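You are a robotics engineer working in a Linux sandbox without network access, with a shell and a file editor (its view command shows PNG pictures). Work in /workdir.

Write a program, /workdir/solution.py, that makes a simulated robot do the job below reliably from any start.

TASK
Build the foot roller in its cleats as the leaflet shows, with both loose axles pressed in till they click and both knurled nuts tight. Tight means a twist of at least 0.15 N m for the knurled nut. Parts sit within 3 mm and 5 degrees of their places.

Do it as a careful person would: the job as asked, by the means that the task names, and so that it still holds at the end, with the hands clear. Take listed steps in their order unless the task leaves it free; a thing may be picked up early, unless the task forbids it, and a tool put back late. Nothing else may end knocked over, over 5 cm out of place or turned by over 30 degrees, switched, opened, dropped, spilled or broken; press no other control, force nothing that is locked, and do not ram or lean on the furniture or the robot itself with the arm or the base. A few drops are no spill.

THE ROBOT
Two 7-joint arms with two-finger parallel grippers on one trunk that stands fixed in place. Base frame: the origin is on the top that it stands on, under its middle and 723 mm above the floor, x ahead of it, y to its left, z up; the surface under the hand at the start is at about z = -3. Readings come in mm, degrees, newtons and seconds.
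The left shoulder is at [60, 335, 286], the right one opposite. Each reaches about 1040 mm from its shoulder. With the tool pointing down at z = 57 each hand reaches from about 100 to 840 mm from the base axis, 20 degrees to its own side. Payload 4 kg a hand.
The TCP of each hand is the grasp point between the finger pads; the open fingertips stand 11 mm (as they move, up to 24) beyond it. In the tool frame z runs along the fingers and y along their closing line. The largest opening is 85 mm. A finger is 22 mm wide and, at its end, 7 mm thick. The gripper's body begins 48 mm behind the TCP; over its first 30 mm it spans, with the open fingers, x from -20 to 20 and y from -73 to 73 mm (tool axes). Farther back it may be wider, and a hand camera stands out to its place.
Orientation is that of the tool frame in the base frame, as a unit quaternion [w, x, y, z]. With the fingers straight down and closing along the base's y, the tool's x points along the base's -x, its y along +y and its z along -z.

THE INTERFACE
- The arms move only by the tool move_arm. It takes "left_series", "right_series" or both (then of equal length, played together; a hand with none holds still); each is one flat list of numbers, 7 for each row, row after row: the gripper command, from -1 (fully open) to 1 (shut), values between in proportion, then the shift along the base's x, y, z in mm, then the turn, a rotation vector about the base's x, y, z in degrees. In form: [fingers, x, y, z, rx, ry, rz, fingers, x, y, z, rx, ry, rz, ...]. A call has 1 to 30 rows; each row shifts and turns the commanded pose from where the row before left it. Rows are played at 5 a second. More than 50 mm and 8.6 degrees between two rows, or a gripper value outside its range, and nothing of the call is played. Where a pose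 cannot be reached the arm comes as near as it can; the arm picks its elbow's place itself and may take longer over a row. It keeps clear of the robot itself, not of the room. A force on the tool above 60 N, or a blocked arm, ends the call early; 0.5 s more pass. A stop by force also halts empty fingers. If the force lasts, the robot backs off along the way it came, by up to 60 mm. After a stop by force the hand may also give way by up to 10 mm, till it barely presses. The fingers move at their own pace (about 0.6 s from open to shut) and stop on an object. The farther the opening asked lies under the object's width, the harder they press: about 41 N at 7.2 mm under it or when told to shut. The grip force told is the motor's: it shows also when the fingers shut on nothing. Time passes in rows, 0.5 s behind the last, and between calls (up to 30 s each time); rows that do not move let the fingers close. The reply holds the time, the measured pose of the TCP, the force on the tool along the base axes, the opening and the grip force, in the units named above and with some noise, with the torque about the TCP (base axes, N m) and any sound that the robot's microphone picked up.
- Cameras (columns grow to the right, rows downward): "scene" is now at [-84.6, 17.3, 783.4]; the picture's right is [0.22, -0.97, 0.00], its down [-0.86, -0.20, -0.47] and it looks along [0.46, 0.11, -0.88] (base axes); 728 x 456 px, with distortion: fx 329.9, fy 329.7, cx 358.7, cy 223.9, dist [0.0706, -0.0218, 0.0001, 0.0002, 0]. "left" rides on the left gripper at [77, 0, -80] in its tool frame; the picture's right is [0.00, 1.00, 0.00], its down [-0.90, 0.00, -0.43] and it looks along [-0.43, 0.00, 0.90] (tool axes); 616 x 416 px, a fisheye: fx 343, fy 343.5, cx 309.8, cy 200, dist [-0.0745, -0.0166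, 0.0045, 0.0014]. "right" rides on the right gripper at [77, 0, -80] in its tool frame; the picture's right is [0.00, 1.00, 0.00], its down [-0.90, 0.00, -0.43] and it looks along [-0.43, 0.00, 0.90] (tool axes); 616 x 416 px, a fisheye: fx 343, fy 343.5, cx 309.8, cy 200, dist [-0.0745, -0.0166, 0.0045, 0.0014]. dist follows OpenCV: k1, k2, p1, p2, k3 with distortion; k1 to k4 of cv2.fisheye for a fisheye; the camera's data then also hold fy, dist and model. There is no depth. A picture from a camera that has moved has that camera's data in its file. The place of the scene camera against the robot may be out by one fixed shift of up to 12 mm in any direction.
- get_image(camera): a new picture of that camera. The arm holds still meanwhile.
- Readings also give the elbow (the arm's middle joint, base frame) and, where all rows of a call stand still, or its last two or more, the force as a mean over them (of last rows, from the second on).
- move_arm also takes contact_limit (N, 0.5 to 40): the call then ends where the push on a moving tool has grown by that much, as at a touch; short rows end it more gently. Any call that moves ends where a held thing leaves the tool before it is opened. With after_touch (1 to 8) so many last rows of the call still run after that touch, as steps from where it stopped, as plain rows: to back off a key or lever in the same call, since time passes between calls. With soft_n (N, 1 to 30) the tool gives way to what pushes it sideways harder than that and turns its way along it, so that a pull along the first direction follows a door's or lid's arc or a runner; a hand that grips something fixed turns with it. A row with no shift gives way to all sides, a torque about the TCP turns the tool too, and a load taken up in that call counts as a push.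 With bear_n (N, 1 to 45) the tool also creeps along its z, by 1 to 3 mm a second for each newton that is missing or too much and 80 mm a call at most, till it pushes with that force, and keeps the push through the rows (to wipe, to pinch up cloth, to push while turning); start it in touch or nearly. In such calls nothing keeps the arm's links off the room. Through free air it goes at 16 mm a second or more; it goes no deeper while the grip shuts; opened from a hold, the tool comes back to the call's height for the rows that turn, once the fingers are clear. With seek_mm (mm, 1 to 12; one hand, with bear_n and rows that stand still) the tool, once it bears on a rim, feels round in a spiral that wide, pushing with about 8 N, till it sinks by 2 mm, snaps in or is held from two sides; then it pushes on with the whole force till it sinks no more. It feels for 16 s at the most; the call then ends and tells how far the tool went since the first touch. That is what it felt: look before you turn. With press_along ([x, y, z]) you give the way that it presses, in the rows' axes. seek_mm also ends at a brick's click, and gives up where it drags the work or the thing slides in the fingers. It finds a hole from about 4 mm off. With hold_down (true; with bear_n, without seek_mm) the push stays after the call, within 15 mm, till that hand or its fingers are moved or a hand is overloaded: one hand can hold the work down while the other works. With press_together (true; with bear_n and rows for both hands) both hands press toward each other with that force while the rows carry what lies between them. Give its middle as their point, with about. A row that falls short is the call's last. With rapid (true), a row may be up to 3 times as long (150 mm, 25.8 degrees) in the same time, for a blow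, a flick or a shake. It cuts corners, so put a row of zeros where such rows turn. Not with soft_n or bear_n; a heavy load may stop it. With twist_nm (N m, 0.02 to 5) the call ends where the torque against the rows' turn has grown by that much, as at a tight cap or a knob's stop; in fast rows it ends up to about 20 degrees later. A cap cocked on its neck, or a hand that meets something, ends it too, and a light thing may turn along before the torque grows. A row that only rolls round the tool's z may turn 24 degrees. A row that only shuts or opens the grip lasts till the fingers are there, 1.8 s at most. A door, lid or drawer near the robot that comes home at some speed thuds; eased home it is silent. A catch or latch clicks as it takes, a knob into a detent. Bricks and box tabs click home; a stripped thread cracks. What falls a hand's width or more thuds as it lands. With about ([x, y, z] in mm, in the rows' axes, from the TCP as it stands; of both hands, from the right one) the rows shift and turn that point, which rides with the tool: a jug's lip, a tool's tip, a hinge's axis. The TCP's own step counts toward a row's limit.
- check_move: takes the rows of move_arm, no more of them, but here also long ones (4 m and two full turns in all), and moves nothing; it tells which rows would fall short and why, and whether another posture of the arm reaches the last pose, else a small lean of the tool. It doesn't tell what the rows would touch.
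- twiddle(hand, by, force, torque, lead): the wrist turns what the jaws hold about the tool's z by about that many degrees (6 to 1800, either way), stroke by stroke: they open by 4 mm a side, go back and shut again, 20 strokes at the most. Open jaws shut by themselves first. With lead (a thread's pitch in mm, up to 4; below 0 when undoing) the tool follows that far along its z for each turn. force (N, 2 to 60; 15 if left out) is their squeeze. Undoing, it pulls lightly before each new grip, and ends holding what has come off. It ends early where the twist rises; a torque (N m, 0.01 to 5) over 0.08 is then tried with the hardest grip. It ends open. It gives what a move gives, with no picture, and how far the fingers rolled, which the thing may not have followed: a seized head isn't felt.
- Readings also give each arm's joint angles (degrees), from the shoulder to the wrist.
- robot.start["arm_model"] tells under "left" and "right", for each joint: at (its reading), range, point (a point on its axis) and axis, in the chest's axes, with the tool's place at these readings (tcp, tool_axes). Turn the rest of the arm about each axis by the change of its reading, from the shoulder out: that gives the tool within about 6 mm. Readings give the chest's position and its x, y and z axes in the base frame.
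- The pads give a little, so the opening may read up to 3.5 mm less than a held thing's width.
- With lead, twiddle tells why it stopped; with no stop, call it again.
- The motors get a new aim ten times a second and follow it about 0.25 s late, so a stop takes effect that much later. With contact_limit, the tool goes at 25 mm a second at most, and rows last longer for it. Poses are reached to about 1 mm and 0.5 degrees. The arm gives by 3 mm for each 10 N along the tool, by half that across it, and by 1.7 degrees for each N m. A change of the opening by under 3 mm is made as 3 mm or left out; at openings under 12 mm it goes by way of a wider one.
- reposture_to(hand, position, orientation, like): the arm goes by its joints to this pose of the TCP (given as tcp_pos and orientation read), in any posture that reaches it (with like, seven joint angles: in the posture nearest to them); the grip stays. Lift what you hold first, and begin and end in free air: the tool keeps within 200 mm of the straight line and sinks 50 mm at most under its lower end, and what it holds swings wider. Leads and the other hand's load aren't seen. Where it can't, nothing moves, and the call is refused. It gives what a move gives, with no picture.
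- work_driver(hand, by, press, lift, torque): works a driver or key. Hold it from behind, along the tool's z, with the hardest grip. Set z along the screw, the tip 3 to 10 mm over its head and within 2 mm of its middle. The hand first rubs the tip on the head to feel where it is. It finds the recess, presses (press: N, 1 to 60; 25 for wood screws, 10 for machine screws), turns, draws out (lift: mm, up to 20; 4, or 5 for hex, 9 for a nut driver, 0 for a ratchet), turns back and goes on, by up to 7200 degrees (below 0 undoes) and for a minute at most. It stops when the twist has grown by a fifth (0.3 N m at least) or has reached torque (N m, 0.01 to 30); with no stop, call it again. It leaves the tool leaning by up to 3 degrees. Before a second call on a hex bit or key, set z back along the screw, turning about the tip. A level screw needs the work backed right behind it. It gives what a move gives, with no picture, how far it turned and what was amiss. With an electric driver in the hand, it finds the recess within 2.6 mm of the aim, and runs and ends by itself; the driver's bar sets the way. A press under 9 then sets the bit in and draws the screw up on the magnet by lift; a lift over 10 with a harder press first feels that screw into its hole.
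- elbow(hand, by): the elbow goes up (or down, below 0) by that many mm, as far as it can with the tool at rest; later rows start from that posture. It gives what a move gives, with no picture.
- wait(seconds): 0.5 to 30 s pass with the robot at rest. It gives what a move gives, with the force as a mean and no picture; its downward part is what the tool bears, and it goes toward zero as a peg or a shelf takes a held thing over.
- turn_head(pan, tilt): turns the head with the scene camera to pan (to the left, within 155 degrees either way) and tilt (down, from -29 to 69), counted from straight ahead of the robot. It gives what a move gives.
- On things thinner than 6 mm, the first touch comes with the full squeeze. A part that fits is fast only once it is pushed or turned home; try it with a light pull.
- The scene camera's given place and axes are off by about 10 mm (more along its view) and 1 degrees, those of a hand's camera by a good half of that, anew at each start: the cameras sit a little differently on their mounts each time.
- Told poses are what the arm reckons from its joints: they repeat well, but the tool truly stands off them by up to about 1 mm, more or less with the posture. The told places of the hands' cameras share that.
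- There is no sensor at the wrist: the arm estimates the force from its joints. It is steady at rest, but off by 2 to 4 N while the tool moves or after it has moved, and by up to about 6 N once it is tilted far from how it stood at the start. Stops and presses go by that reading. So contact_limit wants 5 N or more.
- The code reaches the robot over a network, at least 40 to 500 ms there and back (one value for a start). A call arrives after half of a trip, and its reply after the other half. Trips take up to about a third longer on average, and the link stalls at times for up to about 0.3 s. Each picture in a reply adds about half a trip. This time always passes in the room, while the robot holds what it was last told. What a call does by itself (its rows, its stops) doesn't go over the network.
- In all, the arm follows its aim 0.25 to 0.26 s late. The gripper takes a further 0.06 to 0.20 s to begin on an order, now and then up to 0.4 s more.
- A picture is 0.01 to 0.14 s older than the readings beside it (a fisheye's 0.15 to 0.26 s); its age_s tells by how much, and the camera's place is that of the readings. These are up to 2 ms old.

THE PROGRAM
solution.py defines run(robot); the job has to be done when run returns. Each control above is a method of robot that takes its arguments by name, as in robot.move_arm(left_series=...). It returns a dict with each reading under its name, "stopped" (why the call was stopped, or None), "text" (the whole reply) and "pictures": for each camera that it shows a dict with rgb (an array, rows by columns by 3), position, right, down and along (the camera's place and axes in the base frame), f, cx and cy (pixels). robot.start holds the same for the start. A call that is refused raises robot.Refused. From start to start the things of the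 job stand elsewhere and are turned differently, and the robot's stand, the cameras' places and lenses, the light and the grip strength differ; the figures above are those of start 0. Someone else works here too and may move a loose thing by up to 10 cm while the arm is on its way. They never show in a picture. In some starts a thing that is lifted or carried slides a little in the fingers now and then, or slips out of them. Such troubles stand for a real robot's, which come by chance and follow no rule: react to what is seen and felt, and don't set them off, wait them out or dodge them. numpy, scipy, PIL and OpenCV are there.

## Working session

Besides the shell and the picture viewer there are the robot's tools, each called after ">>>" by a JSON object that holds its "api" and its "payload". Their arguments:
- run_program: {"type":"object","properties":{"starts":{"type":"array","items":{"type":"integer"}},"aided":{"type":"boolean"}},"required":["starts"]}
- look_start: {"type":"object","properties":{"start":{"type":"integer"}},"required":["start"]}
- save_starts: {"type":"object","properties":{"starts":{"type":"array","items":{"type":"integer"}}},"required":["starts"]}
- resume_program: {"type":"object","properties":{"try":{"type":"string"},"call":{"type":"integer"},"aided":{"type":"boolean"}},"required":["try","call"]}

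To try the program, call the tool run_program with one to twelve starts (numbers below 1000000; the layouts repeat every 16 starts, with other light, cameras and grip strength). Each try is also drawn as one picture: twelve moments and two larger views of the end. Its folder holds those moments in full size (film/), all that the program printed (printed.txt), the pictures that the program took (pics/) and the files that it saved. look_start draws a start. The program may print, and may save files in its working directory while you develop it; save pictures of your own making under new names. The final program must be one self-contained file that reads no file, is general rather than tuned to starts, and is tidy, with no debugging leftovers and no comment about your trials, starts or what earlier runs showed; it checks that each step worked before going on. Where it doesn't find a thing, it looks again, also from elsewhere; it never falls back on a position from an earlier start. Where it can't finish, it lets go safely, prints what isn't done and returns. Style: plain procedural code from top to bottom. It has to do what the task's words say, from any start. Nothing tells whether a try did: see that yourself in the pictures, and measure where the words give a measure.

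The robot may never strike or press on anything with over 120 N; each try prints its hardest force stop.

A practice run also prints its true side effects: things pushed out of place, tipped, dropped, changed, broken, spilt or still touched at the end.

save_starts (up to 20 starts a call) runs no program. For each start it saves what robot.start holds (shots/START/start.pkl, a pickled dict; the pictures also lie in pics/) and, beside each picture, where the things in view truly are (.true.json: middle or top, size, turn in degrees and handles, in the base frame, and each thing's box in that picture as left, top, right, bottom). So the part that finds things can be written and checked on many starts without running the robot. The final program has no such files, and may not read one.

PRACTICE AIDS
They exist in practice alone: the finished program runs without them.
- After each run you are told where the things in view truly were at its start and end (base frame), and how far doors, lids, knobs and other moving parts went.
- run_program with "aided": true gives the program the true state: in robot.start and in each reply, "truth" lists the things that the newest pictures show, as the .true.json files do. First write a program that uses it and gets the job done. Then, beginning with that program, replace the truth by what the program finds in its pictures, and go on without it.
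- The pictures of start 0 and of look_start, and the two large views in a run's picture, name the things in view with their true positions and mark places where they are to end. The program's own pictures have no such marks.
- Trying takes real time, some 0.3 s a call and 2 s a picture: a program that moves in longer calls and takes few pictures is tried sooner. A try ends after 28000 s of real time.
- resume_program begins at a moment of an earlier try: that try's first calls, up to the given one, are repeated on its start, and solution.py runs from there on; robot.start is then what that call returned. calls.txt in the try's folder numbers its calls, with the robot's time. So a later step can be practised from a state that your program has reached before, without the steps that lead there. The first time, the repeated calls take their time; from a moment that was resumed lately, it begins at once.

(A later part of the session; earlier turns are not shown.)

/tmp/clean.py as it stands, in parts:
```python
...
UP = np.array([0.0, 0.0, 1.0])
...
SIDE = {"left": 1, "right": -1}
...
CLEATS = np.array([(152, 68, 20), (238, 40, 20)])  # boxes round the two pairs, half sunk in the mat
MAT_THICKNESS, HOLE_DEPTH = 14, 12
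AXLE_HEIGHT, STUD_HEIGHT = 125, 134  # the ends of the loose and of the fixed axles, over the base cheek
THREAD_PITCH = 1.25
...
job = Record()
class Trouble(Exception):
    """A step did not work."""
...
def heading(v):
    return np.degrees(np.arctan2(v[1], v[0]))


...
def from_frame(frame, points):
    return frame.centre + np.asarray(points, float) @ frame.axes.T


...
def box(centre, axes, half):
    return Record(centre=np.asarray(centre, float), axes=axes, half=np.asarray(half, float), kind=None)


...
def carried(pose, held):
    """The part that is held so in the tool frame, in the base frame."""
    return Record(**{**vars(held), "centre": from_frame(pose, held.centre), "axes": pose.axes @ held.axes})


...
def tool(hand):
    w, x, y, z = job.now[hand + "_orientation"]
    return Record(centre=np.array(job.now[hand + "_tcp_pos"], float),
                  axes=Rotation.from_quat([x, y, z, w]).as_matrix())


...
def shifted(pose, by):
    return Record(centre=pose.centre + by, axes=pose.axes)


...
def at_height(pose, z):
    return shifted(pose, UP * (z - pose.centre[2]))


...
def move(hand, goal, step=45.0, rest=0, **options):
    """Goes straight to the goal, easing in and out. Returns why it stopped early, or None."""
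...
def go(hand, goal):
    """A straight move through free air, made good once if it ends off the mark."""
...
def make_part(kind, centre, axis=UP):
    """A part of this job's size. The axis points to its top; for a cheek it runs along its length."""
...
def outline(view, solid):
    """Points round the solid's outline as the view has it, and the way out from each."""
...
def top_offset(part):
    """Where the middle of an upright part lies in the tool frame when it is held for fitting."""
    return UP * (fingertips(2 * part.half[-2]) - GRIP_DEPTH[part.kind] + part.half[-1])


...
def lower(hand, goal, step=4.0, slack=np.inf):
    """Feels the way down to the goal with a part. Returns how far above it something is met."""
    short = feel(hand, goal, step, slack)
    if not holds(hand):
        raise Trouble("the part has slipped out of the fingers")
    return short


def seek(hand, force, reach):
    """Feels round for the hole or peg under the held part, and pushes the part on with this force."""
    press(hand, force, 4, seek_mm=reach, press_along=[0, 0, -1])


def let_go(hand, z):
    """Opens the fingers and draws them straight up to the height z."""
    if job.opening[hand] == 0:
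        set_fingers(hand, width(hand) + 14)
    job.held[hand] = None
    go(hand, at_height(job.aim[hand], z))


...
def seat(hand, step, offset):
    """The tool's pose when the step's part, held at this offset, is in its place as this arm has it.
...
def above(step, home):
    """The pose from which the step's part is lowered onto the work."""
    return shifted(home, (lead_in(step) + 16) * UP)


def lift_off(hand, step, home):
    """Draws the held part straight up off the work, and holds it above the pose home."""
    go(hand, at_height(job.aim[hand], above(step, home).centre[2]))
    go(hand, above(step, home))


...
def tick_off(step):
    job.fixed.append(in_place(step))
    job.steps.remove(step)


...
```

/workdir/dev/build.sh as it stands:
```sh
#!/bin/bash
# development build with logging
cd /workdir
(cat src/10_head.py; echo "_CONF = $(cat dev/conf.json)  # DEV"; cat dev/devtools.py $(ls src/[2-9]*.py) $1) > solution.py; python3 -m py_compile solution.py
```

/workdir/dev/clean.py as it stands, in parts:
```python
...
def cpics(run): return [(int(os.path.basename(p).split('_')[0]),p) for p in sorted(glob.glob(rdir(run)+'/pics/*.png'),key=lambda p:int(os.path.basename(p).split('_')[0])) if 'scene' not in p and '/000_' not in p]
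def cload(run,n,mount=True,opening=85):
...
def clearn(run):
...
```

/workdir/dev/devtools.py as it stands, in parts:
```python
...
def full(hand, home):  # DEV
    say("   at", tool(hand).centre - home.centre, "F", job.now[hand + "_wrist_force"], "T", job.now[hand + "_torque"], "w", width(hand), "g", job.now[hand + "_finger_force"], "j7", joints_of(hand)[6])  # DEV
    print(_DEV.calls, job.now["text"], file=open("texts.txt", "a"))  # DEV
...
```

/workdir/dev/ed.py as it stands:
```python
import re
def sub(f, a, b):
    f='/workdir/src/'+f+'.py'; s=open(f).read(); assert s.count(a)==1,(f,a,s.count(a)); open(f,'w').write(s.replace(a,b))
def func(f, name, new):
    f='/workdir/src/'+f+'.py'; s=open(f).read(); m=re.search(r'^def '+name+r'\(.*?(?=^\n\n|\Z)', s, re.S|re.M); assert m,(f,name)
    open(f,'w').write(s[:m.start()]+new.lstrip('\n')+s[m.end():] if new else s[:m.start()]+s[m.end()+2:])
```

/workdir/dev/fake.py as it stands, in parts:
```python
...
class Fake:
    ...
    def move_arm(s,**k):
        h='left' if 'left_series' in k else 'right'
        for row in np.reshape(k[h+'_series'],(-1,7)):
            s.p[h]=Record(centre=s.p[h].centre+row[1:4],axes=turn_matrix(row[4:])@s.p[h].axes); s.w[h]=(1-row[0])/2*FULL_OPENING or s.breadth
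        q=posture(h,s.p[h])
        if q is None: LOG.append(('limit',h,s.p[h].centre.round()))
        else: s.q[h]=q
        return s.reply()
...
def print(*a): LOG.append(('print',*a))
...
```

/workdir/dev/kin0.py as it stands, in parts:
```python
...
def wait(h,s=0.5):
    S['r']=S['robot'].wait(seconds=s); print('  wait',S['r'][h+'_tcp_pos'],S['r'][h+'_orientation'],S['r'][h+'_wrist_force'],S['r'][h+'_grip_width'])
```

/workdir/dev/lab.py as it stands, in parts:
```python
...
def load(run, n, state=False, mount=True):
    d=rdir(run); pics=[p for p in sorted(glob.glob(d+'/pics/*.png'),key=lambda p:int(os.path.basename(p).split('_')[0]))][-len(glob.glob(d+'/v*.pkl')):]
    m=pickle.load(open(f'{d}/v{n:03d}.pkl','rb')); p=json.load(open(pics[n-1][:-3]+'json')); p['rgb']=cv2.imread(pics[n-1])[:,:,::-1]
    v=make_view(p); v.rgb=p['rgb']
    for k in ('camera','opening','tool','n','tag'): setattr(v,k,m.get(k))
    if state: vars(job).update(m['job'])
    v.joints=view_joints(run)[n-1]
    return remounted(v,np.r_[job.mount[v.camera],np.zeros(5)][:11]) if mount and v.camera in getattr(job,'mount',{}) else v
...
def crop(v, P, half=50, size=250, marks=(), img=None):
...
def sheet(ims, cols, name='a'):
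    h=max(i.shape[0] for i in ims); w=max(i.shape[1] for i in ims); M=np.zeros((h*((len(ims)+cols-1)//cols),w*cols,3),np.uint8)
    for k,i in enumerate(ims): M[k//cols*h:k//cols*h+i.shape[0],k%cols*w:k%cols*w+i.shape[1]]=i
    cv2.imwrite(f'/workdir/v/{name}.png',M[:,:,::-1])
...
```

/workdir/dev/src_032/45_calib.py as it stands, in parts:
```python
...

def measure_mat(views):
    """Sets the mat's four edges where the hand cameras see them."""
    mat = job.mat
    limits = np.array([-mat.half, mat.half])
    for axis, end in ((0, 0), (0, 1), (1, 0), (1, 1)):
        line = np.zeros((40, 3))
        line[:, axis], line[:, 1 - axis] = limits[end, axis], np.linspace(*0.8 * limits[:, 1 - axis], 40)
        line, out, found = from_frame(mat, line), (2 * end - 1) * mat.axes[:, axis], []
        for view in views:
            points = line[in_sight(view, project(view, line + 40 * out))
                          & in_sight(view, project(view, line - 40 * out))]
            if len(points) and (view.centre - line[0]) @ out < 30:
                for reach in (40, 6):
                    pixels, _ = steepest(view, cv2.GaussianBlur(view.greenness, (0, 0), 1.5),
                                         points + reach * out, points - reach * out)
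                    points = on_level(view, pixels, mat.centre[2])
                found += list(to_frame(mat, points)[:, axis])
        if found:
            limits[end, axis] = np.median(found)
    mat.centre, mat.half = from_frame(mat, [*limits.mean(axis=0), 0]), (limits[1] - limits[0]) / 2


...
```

View /workdir/runs/035_start80/film.png

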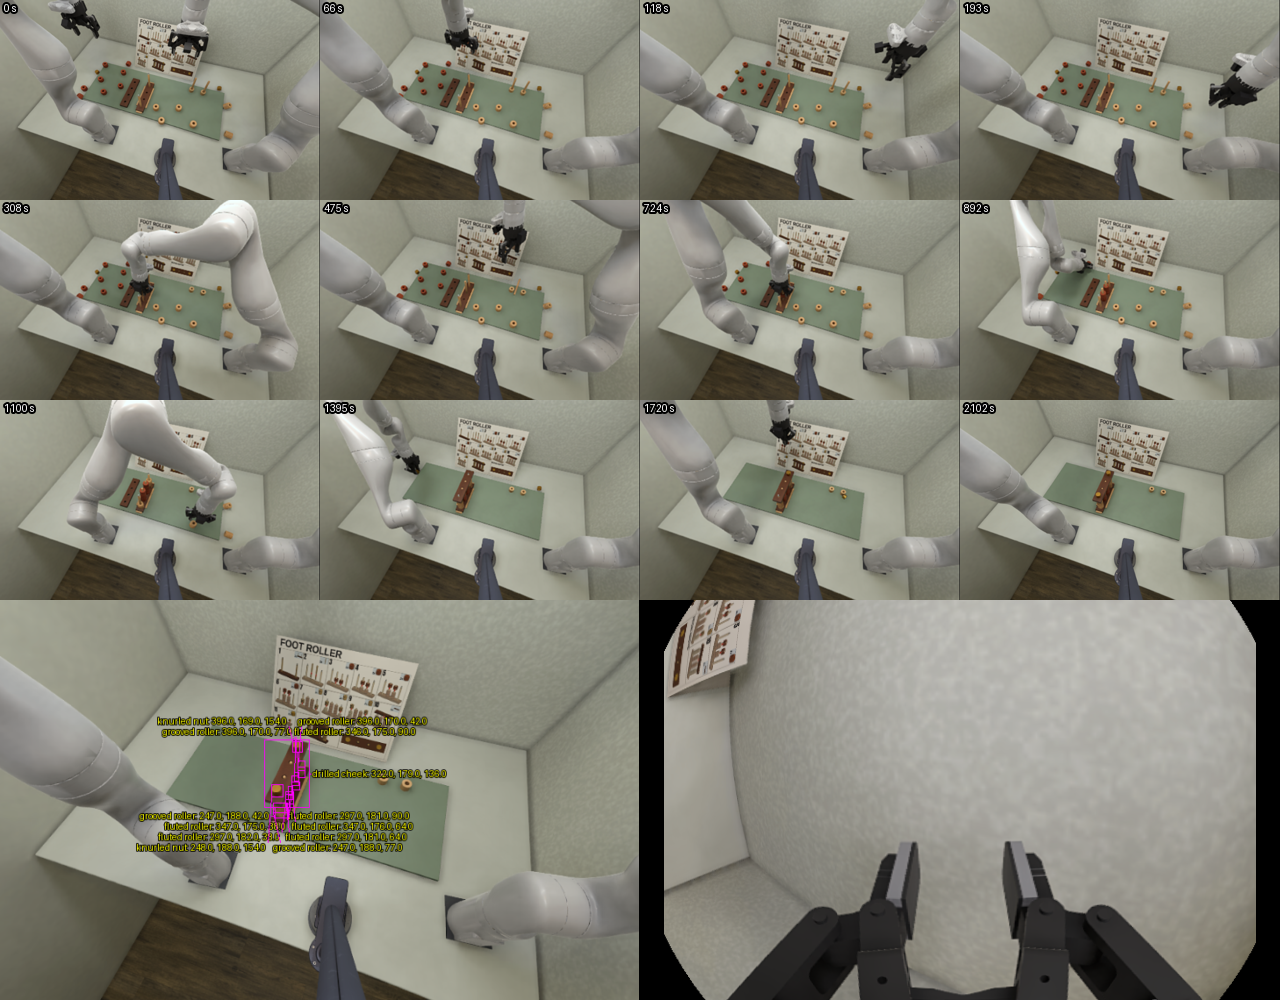

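```bash
cd /workdir && python3 - <<'E'
exec(open('dev/ed.py').read())
func('45_calib','measure_mat','')
sub('55_survey','''    mat = job.mat
    mat.centre = np.array([*(mat.centre + job.base.centre - cleats)[:2], job.base.centre[2] - thickness / 2])
    mat.axes, mat.yaw = job.base.axes, heading(job.base.axes[:, 0])
''','''    mat = job.mat = box(from_frame(job.base, MAT_MIDDLE * job.scale), job.base.axes, MAT_SIZE / 2 * job.scale)
    mat.yaw = heading(mat.axes[:, 0])
''')
sub('55_survey','    measure_mat(views)\n','')
sub('10_head','MAT_THICKNESS, HOLE_DEPTH = 14, 12\n','''MAT_SIZE = np.array([319, 858])
MAT_MIDDLE = np.array([30, -50, -8])  # from the middle of the base cheek, whose cleats are fixed to the mat
MAT_THICKNESS, HOLE_DEPTH = 14, 12
''')
E
sed -n 60,80p src/45_calib.py
cat > solution.py <<'E'
import numpy as np, cv2
def run(robot):
    r=robot.wait(seconds=0.5); print(r['text'][:1200])
    for c in ('right','scene'):
        robot.get_image(camera=c)
E
cat > /tmp/e.py <<'E'
exec(open('/workdir/dev/clean.py').read())
q=clearn('035_start80'); pickle.dump({k:v for k,v in vars(job).items()},open('/tmp/job80.pkl','wb'))
print(job.top, q[:5])
run='035_start80'
ims=[cload(run,n).rgb for n in (135,181,184,190,194,197)]
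sheet(ims,2)
E
python3 /tmp/e.py | grep -v "seen [fgn]"
```

```text
        return np.concatenate([p[:3] / 6, p[3:6] / 0.6, errors / 0.08, np.ravel(rows) / 0.3])

    fit = least_squares(misses, [0] * 11 + [*middle[:2], *middle], x_scale="jac")
    fit = least_squares(misses, fit.x, x_scale="jac", loss="cauchy", f_scale=2)
    p = fit.x
    say("mount", p[:11], "holes", p[11:], "worst", 0.3 * np.abs(fit.fun[11:]).reshape(-1, 4).max(axis=1), "pitch", length(p[13:15] - p[11:13]), "yaw", heading(p[13:15] - p[11:13]))  # DEV
    return Record(mount=p[:11], near=p[[11, 12, 15]], far=p[[13, 14, 15]],
                  misses=0.3 * np.abs(fit.fun[11:]).reshape(-1, 4).max(axis=1),
                  doubt=np.sqrt(np.diag(np.linalg.inv(fit.jac.T @ fit.jac)))[:3].max())


def leaflet_space(mat, margin):
    """The room that the leaflet takes, leaning back behind the middle of the mat."""
    return box(from_frame(mat, [mat.half[0] + 205, 0, 62]), mat.axes @ about_y(30),
               np.array([110, 215, 160]) + margin)


mount [-0.53 -3.85  7.92  0.04 -0.29 -0.48 -0.02 -0.01 -0.03 -0.05 -0.05] holes [296.89 181.28 346.58 175.5   24.56] worst [0.11 0.15 0.11 0.13 0.12 0.1  0.18 0.1  0.11 0.16] pitch 50.02 yaw -6.63
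   doubt 0.89 [6, 10, 15, 21, 26, 30, 34, 37, 42, 52]
mount [  0.02  -3.49 -15.08   0.3    0.45   0.23  -0.02   0.01  -0.03  -0.01   0.  ] holes [297.27 181.17 346.85 175.41  24.24] worst [0.15 0.12 0.15 0.08 0.08 0.11 0.17 0.15 0.08] pitch 49.92 yaw -6.62
   doubt 1.11 [63, 67, 73, 81, 86, 89, 96, 100, 110]
scale 0.96 mat [344.98 127.29   9.02] [153.27 412.23] left-right [-0.32  0.1   0.  ]
   socket 0.81 axle 0.49 4
   socket 0.72 axle 0.48 3
   long cheek [333.55 278.33  17.2 ] [ 0.   -0.01  1.  ] 0.51
   hues [-0.29 -0.27 -0.26 -0.26 -0.25 -0.25 -0.23 -0.23  0.04  0.07  0.07  0.11  0.12  0.12  0.2   0.22] -0.09
   seen axle [425.68 -94.33  74.84] match  grow  hue  tilt 0.0 [0. 0. 1.] 
   seen axle [ 417.45 -165.58   74.84] match  grow  hue  tilt 0.0 [0. 0. 1.] 
   seen cheek [333.55 278.33  16.71] match  grow  hue  tilt 0.0  
{'left': namespace(centre=array([321.73, 178.39,  24.4 ]), axes=array([[ 0.99,  0.12,  0.  ],
       [-0.12,  0.99,  0.  ],
       [ 0.  ,  0.  ,  1.  ]]), scale=np.float64(0.9618929194480409)), 'right': namespace(centre=array([322.06, 178.29,  24.4 ]), axes=array([[ 0.99,  0.12,  0.  ],
       [-0.12,  0.99,  0.  ],
       [ 0.  ,  0.  ,  1.  ]]), scale=np.float64(0.9599282880123832))} [115, 135, 181, 184, 187]
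```

View /workdir/v/a.png

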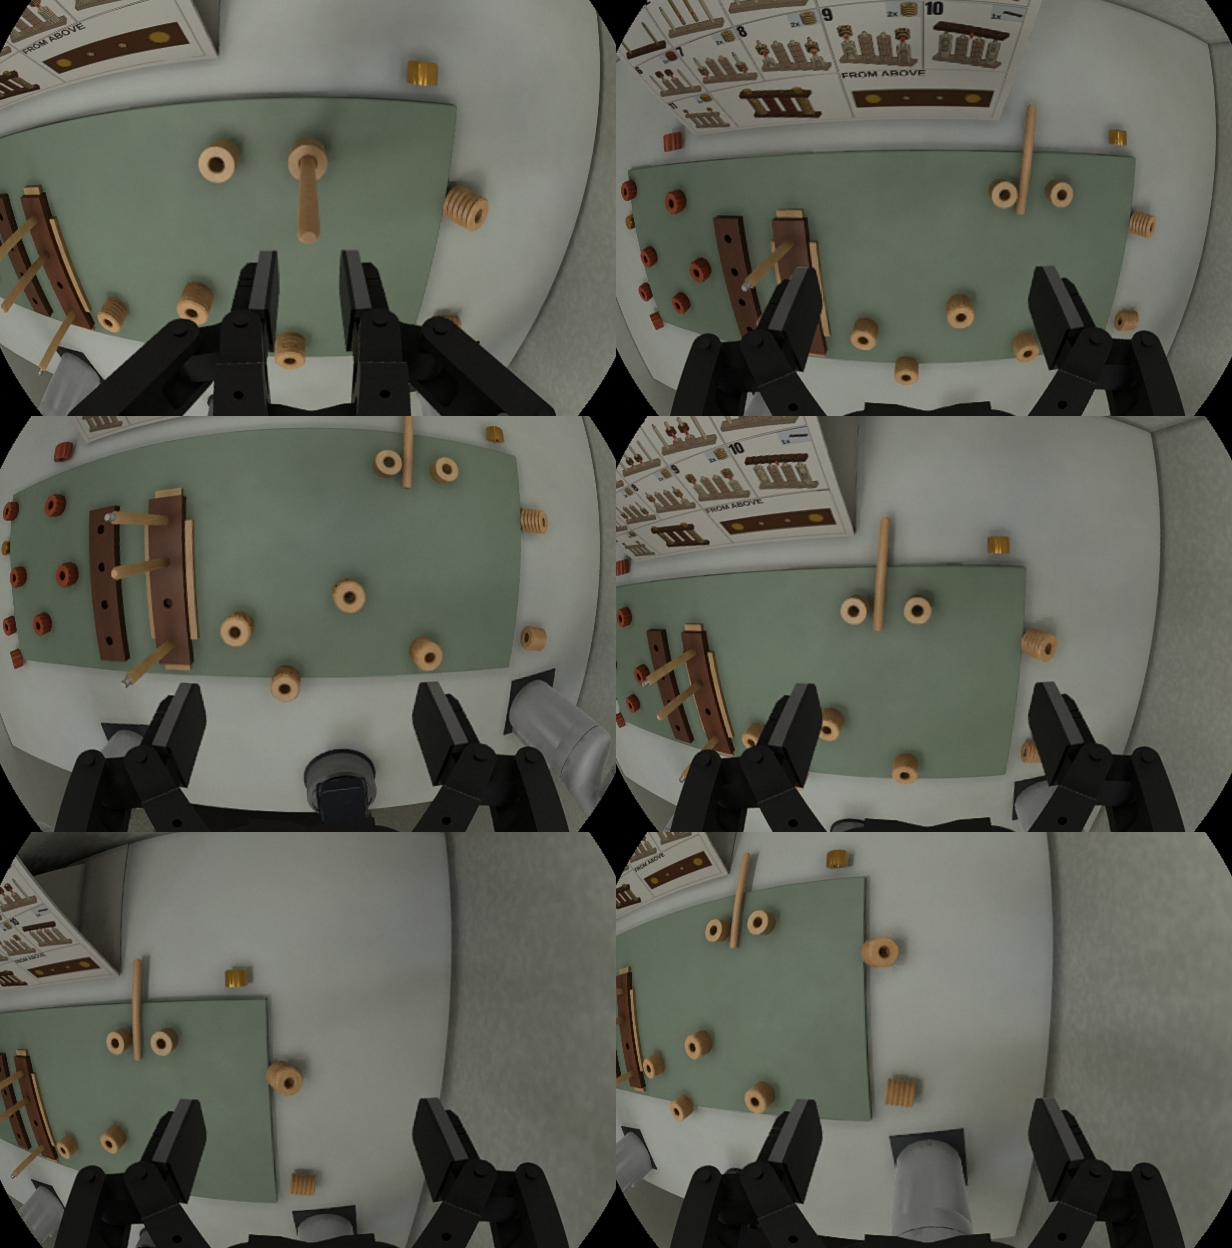

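>>> {"api": "resume_program", "payload": {"try": "035_start80", "call": 115}}

```text
start 80: the program ran to its end; ended at 257 s after 3 calls; force stops 0; side effects: roller axle2 is still touched; picture: runs/037_start80/film.png
truly, at the start (base frame, mm): fluted roller middle [307.0, 573.0, 9.0], turned -11.0 degrees; fluted roller middle [299.0, 437.0, 23.0], turned -97.0 degrees; fluted roller middle [362.0, 350.0, 23.0], turned 83.0 degrees; fluted roller middle [244.0, 569.0, 16.0], turned -180.0 degrees; fluted roller middle [386.0, 491.0, 23.0], turned -152.0 degrees; fluted roller middle [509.0, 508.0, 23.0], turned -157.0 degrees; fluted roller middle [561.0, 361.0, 13.0], turned -96.0 degrees; fluted roller middle [472.0, 367.0, 23.0], turned 41.0 degrees; grooved roller middle [183.0, 53.0, 27.0], turned 60.0 degrees; grooved roller middle [280.0, -31.0, 27.0], turned 73.0 degrees; grooved roller middle [198.0, -120.0, 27.0], turned -109.0 degrees; grooved roller middle [256.0, 99.0, 27.0], turned 16.0 degrees; grooved roller middle [184.0, -308.0, 13.0], turned -14.0 degrees; grooved roller middle [355.0, -308.0, 20.0], turned -145.0 degrees; drilled cheek middle [334.0, 279.0, 18.0], turned -7.0 degrees; wooden axle middle [426.0, -94.0, 76.0], turned -97.0 degrees
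truly, at the end (base frame, mm): fluted roller middle [307.0, 573.0, 9.0], turned -11.0 degrees; fluted roller middle [299.0, 437.0, 23.0], turned -97.0 degrees; fluted roller middle [362.0, 350.0, 23.0], turned 83.0 degrees; fluted roller middle [244.0, 569.0, 16.0], turned -180.0 degrees; fluted roller middle [386.0, 491.0, 23.0], turned -152.0 degrees; fluted roller middle [509.0, 508.0, 23.0], turned -157.0 degrees; fluted roller middle [561.0, 361.0, 13.0], turned -96.0 degrees; fluted roller middle [472.0, 367.0, 23.0], turned 41.0 degrees; grooved roller middle [183.0, 53.0, 27.0], turned 60.0 degrees; grooved roller middle [280.0, -31.0, 27.0], turned 73.0 degrees; grooved roller middle [198.0, -120.0, 27.0], turned -109.0 degrees; grooved roller middle [256.0, 99.0, 27.0], turned 16.0 degrees; grooved roller middle [184.0, -308.0, 13.0], turned -14.0 degrees; grooved roller middle [355.0, -308.0, 20.0], turned -145.0 degrees; drilled cheek middle [334.0, 279.0, 18.0], turned -7.0 degrees; wooden axle middle [347.0, 176.0, 80.0], turned -81.0 degrees
clock: 256.2
left_tcp_pos: [524.3, 179.2, 735.3]
left_orientation: [-0.175, 0.678, -0.552, 0.452]
left_wrist_force: [-0.1, 0.6, -1.9]
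left_mean force: [-0.04, 0.58, -1.93]
left_torque: [-0.06, -0.38, 0.14]
left_grip_width: 85.2
left_finger_force: 0.1
left_joint angles: [11.6, -2.9, -5.2, 55.0, -1.2, 69.9, 61.1]
left_elbow: [39.0, 340.0, 706.0]
right_tcp_pos: [297.6, 180.8, 114.8]
right_orientation: [0.003, 0.998, -0.059, 0.0]
right_wrist_force: [-0.5, -1.5, -0.4]
right_mean force: [-0.47, -1.35, -0.39]
right_torque: [0.1, 0.0, -0.03]
right_grip_width: 11.6
right_finger_force: 78.6
right_joint angles: [64.5, 44.5, -0.9, 76.4, 0.8, 59.3, -72.3]
right_elbow: [192.1, -66.1, 586.0]
chest position: [0.0, 0.1, 285.8]
chest axes: [[1.0, 0.0, 0.0], [0.0, 1.0, 0.0], [0.0, 0.0, 1.0]]
head pan, tilt: [12.1, 61.4]
```

```bash
cd /workdir && ls runs | tail -4; ls runs/037_start80/pics | tail -6; python3 - <<'E'
import cv2,glob,numpy as np
f=sorted(glob.glob('/workdir/runs/037_start80/pics/*.png'))
r=cv2.imread([x for x in f if 'right' in x][-1]); s=cv2.imread([x for x in f if 'scene' in x][-1])
a=cv2.resize(r[100:416,150:466],(632,632),interpolation=cv2.INTER_CUBIC); b=cv2.resize(s[140:300,240:400],(632,632),interpolation=cv2.INTER_CUBIC)
cv2.imwrite('/workdir/v/a.png',np.hstack([a,b]))
E
```

```text
035_start80
035_start81
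035_start82
037_start80
147_right.json
147_right.png
148_scene.json
148_scene.png
```

View /workdir/v/a.png

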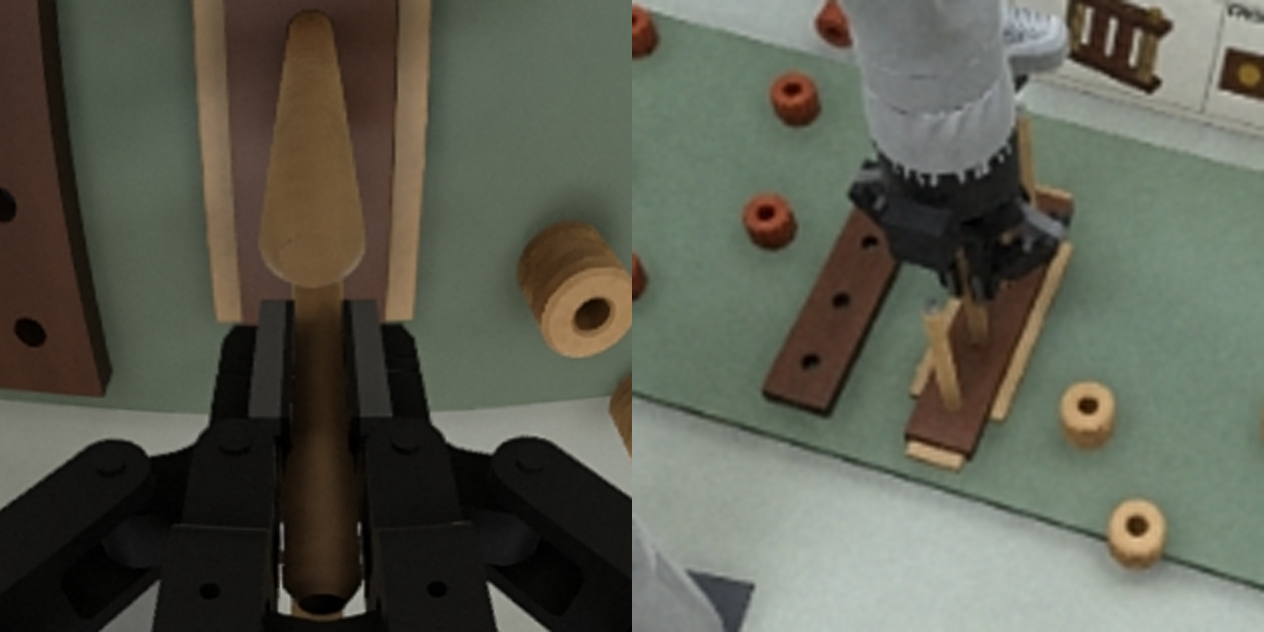

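```bash
cd /workdir && cat > solution.py <<'E'
import numpy as np, cv2
def run(robot):
    def show():
        r=robot.get_image(camera='right')
        for t in r['truth']:
            if 'axle' in t['name']: print({k:v for k,v in t.items() if k!='box'})
    show()
    r=robot.move_arm(right_series=[1,0,0,25,0,0,0]*8); print(r['right_tcp_pos'],r['stopped'])
    show(); robot.get_image(camera='scene')
E
cat dev/slips.py | head -30
```

```text
exec(open('/workdir/dev/lab.py').read())
for d in sorted(sum((glob.glob(f'/workdir/runs/{a}_start*') for a in sys.argv[1:]),[])):
    run=os.path.basename(d); L=open(d+'/log.txt').read().split('\n'); TR=open(d+'/trace.txt').read().split('\n'); first_state(run)
    def S(lines):
        o=[]
        for x in lines:
            if '  seen ' in x: o.append((x.split()[4],np.array(re.findall(r'\[([^\]]*)\]',x)[1].split(),float),float(re.search(r'tilt (\S+)',x)[1])))
            elif o: break
        return o
    for i,l in enumerate(L):
        if 'TROUBLE' in l and ('left the tool' in l or 'slipped' in l):
            H=[x for x in L[:i] if ' held [' in x]; h=[x for x in L[:i] if 'hover' in x or 'blind' in x][-1]; k=h.split()[5 if 'hover' in h else 4]
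            c=max(int(t.split()[0]) for t in TR[:int(l.split()[1][1:])] if 'left the tool' in t); t=TR[c-1]; p=np.array(eval(re.search(r'\[[^\]]*\]',t)[0])); 
            ch=int(H[-1].split()[1][1:]); p0=np.array(eval(re.search(r'\[[^\]]*\]',TR[ch-1])[0]))
            new=[(to_frame(job.base,q)[:2].round(),round(tl),round(length(q[:2]-p[:2]))) for kk,q,tl in S(L[i:]) if kk==k and min(length(q-r) for _,r,_ in S(L[i::-1]))>5]
            print(run.replace('_start','.'),k,'lift#',len(H),'after',round(float(t.split()[1])-float(TR[ch-1].split()[1])),'s gone',round(length(p-p0)),'at',to_frame(job.base,p).round(),'->',*[f'{a} t{b} rolled {c}' for a,b,c in new])
```

>>> {"api": "resume_program", "payload": {"try": "035_start80", "call": 115, "aided": true}}

```text
start 80: the program ran to its end; ended at 259 s after 4 calls; force stops 0; side effects: roller axle2 is still touched; picture: runs/038_start80/film.png
truly, at the start (base frame, mm): fluted roller middle [307.0, 573.0, 9.0], turned -11.0 degrees; fluted roller middle [299.0, 437.0, 23.0], turned -97.0 degrees; fluted roller middle [362.0, 350.0, 23.0], turned 83.0 degrees; fluted roller middle [244.0, 569.0, 16.0], turned -180.0 degrees; fluted roller middle [386.0, 491.0, 23.0], turned -152.0 degrees; fluted roller middle [509.0, 508.0, 23.0], turned -157.0 degrees; fluted roller middle [561.0, 361.0, 13.0], turned -96.0 degrees; fluted roller middle [472.0, 367.0, 23.0], turned 41.0 degrees; grooved roller middle [183.0, 53.0, 27.0], turned 60.0 degrees; grooved roller middle [280.0, -31.0, 27.0], turned 73.0 degrees; grooved roller middle [198.0, -120.0, 27.0], turned -109.0 degrees; grooved roller middle [256.0, 99.0, 27.0], turned 16.0 degrees; grooved roller middle [184.0, -308.0, 13.0], turned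 -14.0 degrees; grooved roller middle [355.0, -308.0, 20.0], turned -145.0 degrees; drilled cheek middle [334.0, 279.0, 18.0], turned -7.0 degrees; wooden axle middle [426.0, -94.0, 76.0], turned -97.0 degrees
truly, at the end (base frame, mm): fluted roller middle [307.0, 573.0, 9.0], turned -11.0 degrees; fluted roller middle [299.0, 437.0, 23.0], turned -97.0 degrees; fluted roller middle [362.0, 350.0, 23.0], turned 83.0 degrees; fluted roller middle [244.0, 569.0, 16.0], turned -180.0 degrees; fluted roller middle [386.0, 491.0, 23.0], turned -152.0 degrees; fluted roller middle [509.0, 508.0, 23.0], turned -157.0 degrees; fluted roller middle [561.0, 361.0, 13.0], turned -96.0 degrees; fluted roller middle [472.0, 367.0, 23.0], turned 41.0 degrees; grooved roller middle [183.0, 53.0, 27.0], turned 60.0 degrees; grooved roller middle [280.0, -31.0, 27.0], turned 73.0 degrees; grooved roller middle [198.0, -120.0, 27.0], turned -109.0 degrees; grooved roller middle [256.0, 99.0, 27.0], turned 16.0 degrees; grooved roller middle [184.0, -308.0, 13.0], turned -14.0 degrees; grooved roller middle [355.0, -308.0, 20.0], turned -145.0 degrees; drilled cheek middle [334.0, 279.0, 18.0], turned -7.0 degrees; wooden axle middle [347.0, 176.0, 80.0], turned -81.0 degrees
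{'name': 'wooden axle', 'centre': [347.0, 176.0, 80.0], 'size': [12.0, 12.0, 131.0], 'yaw': -81.0, 'tilt': 0, 'foot_top_z': [14.0, 145.0]}
[297.3, 180.4, 314.9] None
{'name': 'wooden axle', 'centre': [347.0, 176.0, 80.0], 'size': [12.0, 12.0, 131.0], 'yaw': -81.0, 'tilt': 0, 'foot_top_z': [14.0, 145.0]}
```

```bash
cd /workdir && cat > /tmp/f.py <<'E'
exec(open('/workdir/dev/clean.py').read())
vars(job).update(pickle.load(open('/tmp/job80.pkl','rb')))
run='038_start80'; ns=[n for n,p in cpics(run)][-2:]; ims=[]
for n in ns:
    v=cload(run,n); part=make_part('axle',np.zeros(3)); held=Record(**{**vars(part),'centre':top_offset(part),'axes':np.eye(3)})
    p=carried(v.tool,held); pts,_=outline(v,p); print(v.tool.centre,p.centre)
    ims.append(crop(v,(310,300),120,640,[(pts[::2],(0,255,0))]))
sheet(ims,2)
E
python3 /tmp/f.py
```

```text
[297.6  180.63 114.53] [297.57 180.46  89.41]
[297.45 180.38 315.22] [297.47 180.3  290.1 ]
```

View /workdir/v/a.png

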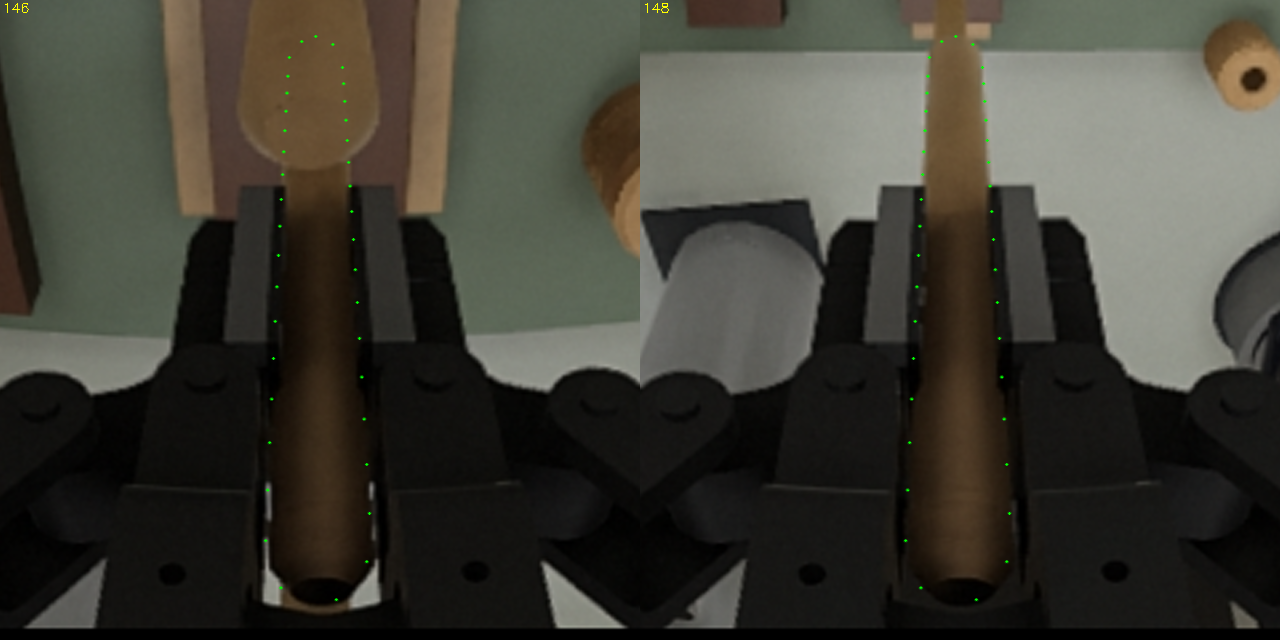

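```bash
cd /workdir && python3 - <<'E'
import glob,re
for d in sorted(glob.glob('runs/0[123]*_start*/log.txt')):
    if int(d[5:8])<18: continue
    L=open(d).read(); 
    for m in re.finditer(r'STEP (\d+) axle.*?(?=STEP|\Z)',L,re.S):
        o=[]
        for l in m[0].split('\n'):
            if ' at [' in l: o.append(re.sub(' +',' ',re.search(r'at (\[[^\]]*\])',l)[1]))
            elif 'snap' in l: o.append('SNAP')
            elif 'first touch' in l: o.append('seek:'+l.split('hand): ')[1][:25])
            elif 'MISCH' in l: o.append('M')
        if len(o)>3 or (o and o[0]!='SNAP' and (o[0]=='M' or float(o[0].strip('[]').split()[-1])>5)): print(d[5:-8],m[1],*o)
E
cat runs/035_start*/calls.txt >/dev/null; for s in 71 72 73 74 75 76 77 78 79 81 82; do awk -v s=$s 'NR>1 && $2-p>12 && $4=="move_arm" && $1<135 && $1>90 {print s,$0,$2-p} {p=$2}' runs/035_start$s/calls.txt; done
```

```text
020_start11 0 [ 0.39 0.25 10.39] SNAP [ 0.99 2.25 -6.21]
020_start14 1 [-0.33 0.47 10.33] SNAP [-0.23 0.37 -1.37]
021_start17 0 [-0.34 -0.24 11.89] SNAP [ 1.36 0.56 -8.01]
021_start18 0 [-0.08 0.44 10.31] SNAP [-0.08 -0.36 5.81]
021_start6 0 [0.02 0.1 9.78] SNAP [ 1.12 0.5 -7.02]
022_start18 0 [ 0.06 0.31 10.21] SNAP [ 0.16 -0.29 0.21]
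024_start60 1 [ 0.12 -0.33 9.36] SNAP [ 0.32 0.27 -0.04]
024_start68 0 [0.36 0.1 9.24] SNAP [0.66 0.4 0.14]
024_start69 0 [-0.02 -0.06 11.08] [ 0.28 0.94 10.98] [ 0.58 0.14 11.38] SNAP [-3.32 3.24 0.48]
026_start35 0 [-0.72 -0.2 9.3 ] SNAP [ 0.18 0.2 -0.1 ]
026_start36 0 M [-0.1 -0.09 1.9 ] SNAP [-0.1 0.01 4. ]
026_start37 1 M [ 0.26 0.73 11.09] [1.06 2.93 3.39] [0.16 0.83 3.39] SNAP [-4.64 1.63 -7.01]
026_start38 1 M
026_start40 0 M [-0.11 0.48 1.8 ] SNAP [ 0.39 0.28 -2.9 ]
026_start41 1 M [ 0.03 -0.1 11.88] [ 0.53 0.9 11.78] [ 0.13 -0.2 11.48] SNAP [-2.37 4.5 0.68]
026_start42 1 M
032_start43 0 M [ 0.03 0.12 11.79] SNAP [ 3.03 4.42 -6.61]
032_start46 0 [-0.2 0.35 10.23] SNAP [ 0.8 0.05 -8.17]
032_start47 0 M [ 0.39 -0.22 11.42] [ 0.89 1.28 11.22] [ 0.39 0.88 11.22] SNAP [2.49 3.98 0.12]
033_start43 0 M [ 0.28 0.39 11.68] SNAP [-1.82 3.69 -0.32]
75 98 189.7 s move_arm 17.8
```

```bash
cd /workdir && python3 - <<'E'
exec(open('dev/ed.py').read())
func('70_build','press_axle','''
def press_axle(hand, step, home):
    """Pushes the axle slowly into its hole till it clicks. If it does not, the hand feels for the hole.

    The push aims well under the seat, since the arm gives and the axle may slide up to the palm.
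    """
    job.heard = ""
    for reach in (0, 5, 10):
        lower(hand, shifted(home, 2 * UP), 3)
        full(hand, home)  # DEV
        if reach:
            seek(hand, reach)
            full(hand, home)  # DEV
        move(hand, at_height(job.aim[hand], home.centre[2] - 34), 2, contact_limit=40)
        full(hand, home)  # DEV
        if "snap" in job.heard or "click" in job.heard:
            return
        lift_off(hand, step, home)
    raise Trouble("the axle did not click in")
''')
E
cat > /tmp/g.py <<'E'
exec(open('/workdir/dev/clean.py').read())
vars(job).update(pickle.load(open('/tmp/job80.pkl','rb')))
tick_off(job.steps[0]); part=make_part('axle',np.zeros(3)); job.parts=[p for p in job.parts if p.kind!='axle']
job.held['right']=Record(**{**vars(part),'centre':top_offset(part),'axes':np.eye(3)}); job.opening['right']=0; job.parked['left']=True
pickle.dump({k:v for k,v in vars(job).items() if k!='now'},open('/workdir/runs/035_start80/c114.pkl','wb'))
E
python3 /tmp/g.py
cat > dev/x_axle.py <<'E'
hand=[h for h in SIDE if job.held[h] is not None][0]; step=job.steps[0]; job.aim={h:tool(h) for h in SIDE}; home=seat(hand,step,job.held[hand].centre)
print(tool(hand).centre-home.centre)
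home.centre[:2]=tool(hand).centre[:2]+_CONF.get('off',[0,0]); go(hand,above(step,home))
try: press_axle(hand,step,home); let_go(hand,home.centre[2]+110)
except Trouble as t: print('TROUBLE',t)
print(open('log.txt').read())
job.steps.clear(); withdraw=lambda: None
E
echo '{"state":"035_start80/c114.pkl","exec":"x_axle.py"}' > dev/conf.json; dev/build.sh
```

```text
(no output)
```

>>> {"api": "resume_program", "payload": {"try": "035_start80", "call": 114}}

```text
start 80: the program ran to its end; ended at 266 s after 6 calls; force stops 0; side effects: none; picture: runs/039_start80/film.png
truly, at the start (base frame, mm): fluted roller middle [307.0, 573.0, 9.0], turned -11.0 degrees; fluted roller middle [299.0, 437.0, 23.0], turned -97.0 degrees; fluted roller middle [362.0, 350.0, 23.0], turned 83.0 degrees; fluted roller middle [244.0, 569.0, 16.0], turned -180.0 degrees; fluted roller middle [386.0, 491.0, 23.0], turned -152.0 degrees; fluted roller middle [509.0, 508.0, 23.0], turned -157.0 degrees; fluted roller middle [561.0, 361.0, 13.0], turned -96.0 degrees; fluted roller middle [472.0, 367.0, 23.0], turned 41.0 degrees; grooved roller middle [183.0, 53.0, 27.0], turned 60.0 degrees; grooved roller middle [280.0, -31.0, 27.0], turned 73.0 degrees; grooved roller middle [198.0, -120.0, 27.0], turned -109.0 degrees; grooved roller middle [256.0, 99.0, 27.0], turned 16.0 degrees; grooved roller middle [184.0, -308.0, 13.0], turned -14.0 degrees; grooved roller middle [355.0, -308.0, 20.0], turned -145.0 degrees; drilled cheek middle [334.0, 279.0, 18.0], turned -7.0 degrees; wooden axle middle [426.0, -94.0, 76.0], turned -97.0 degrees
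truly, at the end (base frame, mm): fluted roller middle [307.0, 573.0, 9.0], turned -11.0 degrees; fluted roller middle [299.0, 437.0, 23.0], turned -97.0 degrees; fluted roller middle [362.0, 350.0, 23.0], turned 83.0 degrees; fluted roller middle [244.0, 569.0, 16.0], turned -180.0 degrees; fluted roller middle [386.0, 491.0, 23.0], turned -152.0 degrees; fluted roller middle [509.0, 508.0, 23.0], turned -157.0 degrees; fluted roller middle [561.0, 361.0, 13.0], turned -96.0 degrees; fluted roller middle [472.0, 367.0, 23.0], turned 41.0 degrees; grooved roller middle [183.0, 53.0, 27.0], turned 60.0 degrees; grooved roller middle [280.0, -31.0, 27.0], turned 73.0 degrees; grooved roller middle [198.0, -120.0, 27.0], turned -109.0 degrees; grooved roller middle [256.0, 99.0, 27.0], turned 16.0 degrees; grooved roller middle [184.0, -308.0, 13.0], turned -14.0 degrees; grooved roller middle [355.0, -308.0, 20.0], turned -145.0 degrees; drilled cheek middle [334.0, 279.0, 18.0], turned -7.0 degrees; wooden axle middle [347.0, 176.0, 80.0], turned -82.0 degrees
[-0.14156029 -0.17048571 26.69028925]
[257 c117 v0]    at [ 0.4  -0.7   3.39] F [0.5, -0.6, 0.2] T [0.04, 0.2, -0.27] w 11.6 g 79.2 j7 -72.0
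[261 c118 v0]       ! {'stopped': 'stopped in row 16 (right hand): touch', 'heard': 'snap'}
[261 c118 v0]    at [ 1.    0.3  -0.51] F [-0.2, -0.3, 1.6] T [-0.11, 0.01, -0.2] w 11.6 g 78.5 j7 -72.0
```

```bash
cd /workdir && echo '{"state":"035_start80/c114.pkl","exec":"x_axle.py","off":[1.0,-1.0]}' > dev/conf.json; dev/build.sh
```

```text
(no output)
```

>>> {"api": "resume_program", "payload": {"try": "035_start80", "call": 114}}

```text
start 80: the program ran to its end; ended at 267 s after 7 calls; force stops 0; side effects: none; picture: runs/040_start80/film.png
truly, at the start (base frame, mm): fluted roller middle [307.0, 573.0, 9.0], turned -11.0 degrees; fluted roller middle [299.0, 437.0, 23.0], turned -97.0 degrees; fluted roller middle [362.0, 350.0, 23.0], turned 83.0 degrees; fluted roller middle [244.0, 569.0, 16.0], turned -180.0 degrees; fluted roller middle [386.0, 491.0, 23.0], turned -152.0 degrees; fluted roller middle [509.0, 508.0, 23.0], turned -157.0 degrees; fluted roller middle [561.0, 361.0, 13.0], turned -96.0 degrees; fluted roller middle [472.0, 367.0, 23.0], turned 41.0 degrees; grooved roller middle [183.0, 53.0, 27.0], turned 60.0 degrees; grooved roller middle [280.0, -31.0, 27.0], turned 73.0 degrees; grooved roller middle [198.0, -120.0, 27.0], turned -109.0 degrees; grooved roller middle [256.0, 99.0, 27.0], turned 16.0 degrees; grooved roller middle [184.0, -308.0, 13.0], turned -14.0 degrees; grooved roller middle [355.0, -308.0, 20.0], turned -145.0 degrees; drilled cheek middle [334.0, 279.0, 18.0], turned -7.0 degrees; wooden axle middle [426.0, -94.0, 76.0], turned -97.0 degrees
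truly, at the end (base frame, mm): fluted roller middle [307.0, 573.0, 9.0], turned -11.0 degrees; fluted roller middle [299.0, 437.0, 23.0], turned -97.0 degrees; fluted roller middle [362.0, 350.0, 23.0], turned 83.0 degrees; fluted roller middle [244.0, 569.0, 16.0], turned -180.0 degrees; fluted roller middle [386.0, 491.0, 23.0], turned -152.0 degrees; fluted roller middle [509.0, 508.0, 23.0], turned -157.0 degrees; fluted roller middle [561.0, 361.0, 13.0], turned -96.0 degrees; fluted roller middle [472.0, 367.0, 23.0], turned 41.0 degrees; grooved roller middle [183.0, 53.0, 27.0], turned 60.0 degrees; grooved roller middle [280.0, -31.0, 27.0], turned 73.0 degrees; grooved roller middle [198.0, -120.0, 27.0], turned -109.0 degrees; grooved roller middle [256.0, 99.0, 27.0], turned 16.0 degrees; grooved roller middle [184.0, -308.0, 13.0], turned -14.0 degrees; grooved roller middle [355.0, -308.0, 20.0], turned -145.0 degrees; drilled cheek middle [334.0, 279.0, 18.0], turned -7.0 degrees; wooden axle middle [348.0, 175.0, 80.0], turned -81.0 degrees
[-0.14156029 -0.17048571 26.69028925]
[257 c117 v0]    at [ 0.3  -0.2   2.69] F [-0.1, -0.1, 0.3] T [0.06, 0.11, -0.18] w 11.6 g 79.0 j7 -71.9
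[261 c118 v0]       ! {'stopped': 'stopped in row 16 (right hand): touch', 'heard': 'snap'}
[261 c118 v0]    at [ 0.3   0.6  -0.41] F [-1.6, -0.5, 1.7] T [-0.16, -0.1, -0.17] w 11.6 g 78.5 j7 -72.0
[266 c120 v0]    off the mark [-0.2  -0.2  -1.61] [-0.34  0.02  0.31]
```

```bash
cd /workdir && echo '{"state":"032_start43/c94.pkl","exec":"x_axle.py","off":[0.4,-3.0]}' > dev/conf.json; dev/build.sh
```

```text
(no output)
```

>>> {"api": "resume_program", "payload": {"try": "032_start43", "call": 94}}

```text
start 43: the program ran to its end; ended at 203 s after 6 calls; force stops 0; side effects: none; picture: runs/041_start43/film.png
truly, at the start (base frame, mm): fluted roller middle [317.0, 466.0, 20.0], turned -64.0 degrees; fluted roller middle [180.0, 533.0, 20.0], turned -82.0 degrees; fluted roller middle [190.0, 465.0, 20.0], turned -82.0 degrees; fluted roller middle [415.0, 512.0, 20.0], turned 64.0 degrees; fluted roller middle [319.0, 536.0, 20.0], turned -5.0 degrees; fluted roller middle [199.0, 681.0, 10.0], turned -163.0 degrees; fluted roller middle [262.0, 633.0, 20.0], turned -17.0 degrees; fluted roller middle [428.0, 596.0, 14.0], turned 105.0 degrees; grooved roller middle [224.0, -4.0, 25.0], turned -157.0 degrees; grooved roller middle [287.0, 184.0, 25.0], turned 77.0 degrees; grooved roller middle [219.0, 75.0, 25.0], turned 96.0 degrees; grooved roller middle [224.0, 197.0, 25.0], turned 111.0 degrees; grooved roller middle [347.0, 77.0, 25.0], turned -180.0 degrees; grooved roller middle [450.0, -143.0, 25.0], turned 22.0 degrees; drilled cheek middle [256.0, 385.0, 15.0], turned 8.0 degrees; wooden axle middle [445.0, 42.0, 74.0], turned -82.0 degrees
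truly, at the end (base frame, mm): fluted roller middle [317.0, 466.0, 20.0], turned -64.0 degrees; fluted roller middle [180.0, 533.0, 20.0], turned -82.0 degrees; fluted roller middle [190.0, 465.0, 20.0], turned -82.0 degrees; fluted roller middle [416.0, 512.0, 20.0], turned 64.0 degrees; fluted roller middle [319.0, 536.0, 20.0], turned -5.0 degrees; fluted roller middle [199.0, 681.0, 10.0], turned -163.0 degrees; fluted roller middle [262.0, 633.0, 20.0], turned -17.0 degrees; fluted roller middle [428.0, 596.0, 14.0], turned 105.0 degrees; grooved roller middle [224.0, -4.0, 25.0], turned -157.0 degrees; grooved roller middle [287.0, 184.0, 25.0], turned 77.0 degrees; grooved roller middle [219.0, 75.0, 25.0], turned 96.0 degrees; grooved roller middle [224.0, 197.0, 25.0], turned 111.0 degrees; grooved roller middle [347.0, 77.0, 25.0], turned -180.0 degrees; grooved roller middle [450.0, -143.0, 25.0], turned 22.0 degrees; drilled cheek middle [256.0, 385.0, 15.0], turned 8.0 degrees; wooden axle middle [296.0, 287.0, 78.0], turned -94.0 degrees
[ 0.27073618  0.75408002 27.38588436]
[194 c97 v0]       ! {'stopped': 'stopped in row 9 (right hand): touch'}
[194 c97 v0]    at [-0.1   0.3  11.89] F [0.4, 1.3, 1.4] T [-0.11, 0.02, 0.2] w 11.6 g 71.0 j7 -60.4
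[199 c98 v0]       ! {'heard': 'snap'}
[199 c98 v0]    at [ 0.    2.5  -7.81] F [-3.8, -6.1, 34.9] T [-0.78, -0.12, 0.08] w 11.6 g 70.8 j7 -60.5
```

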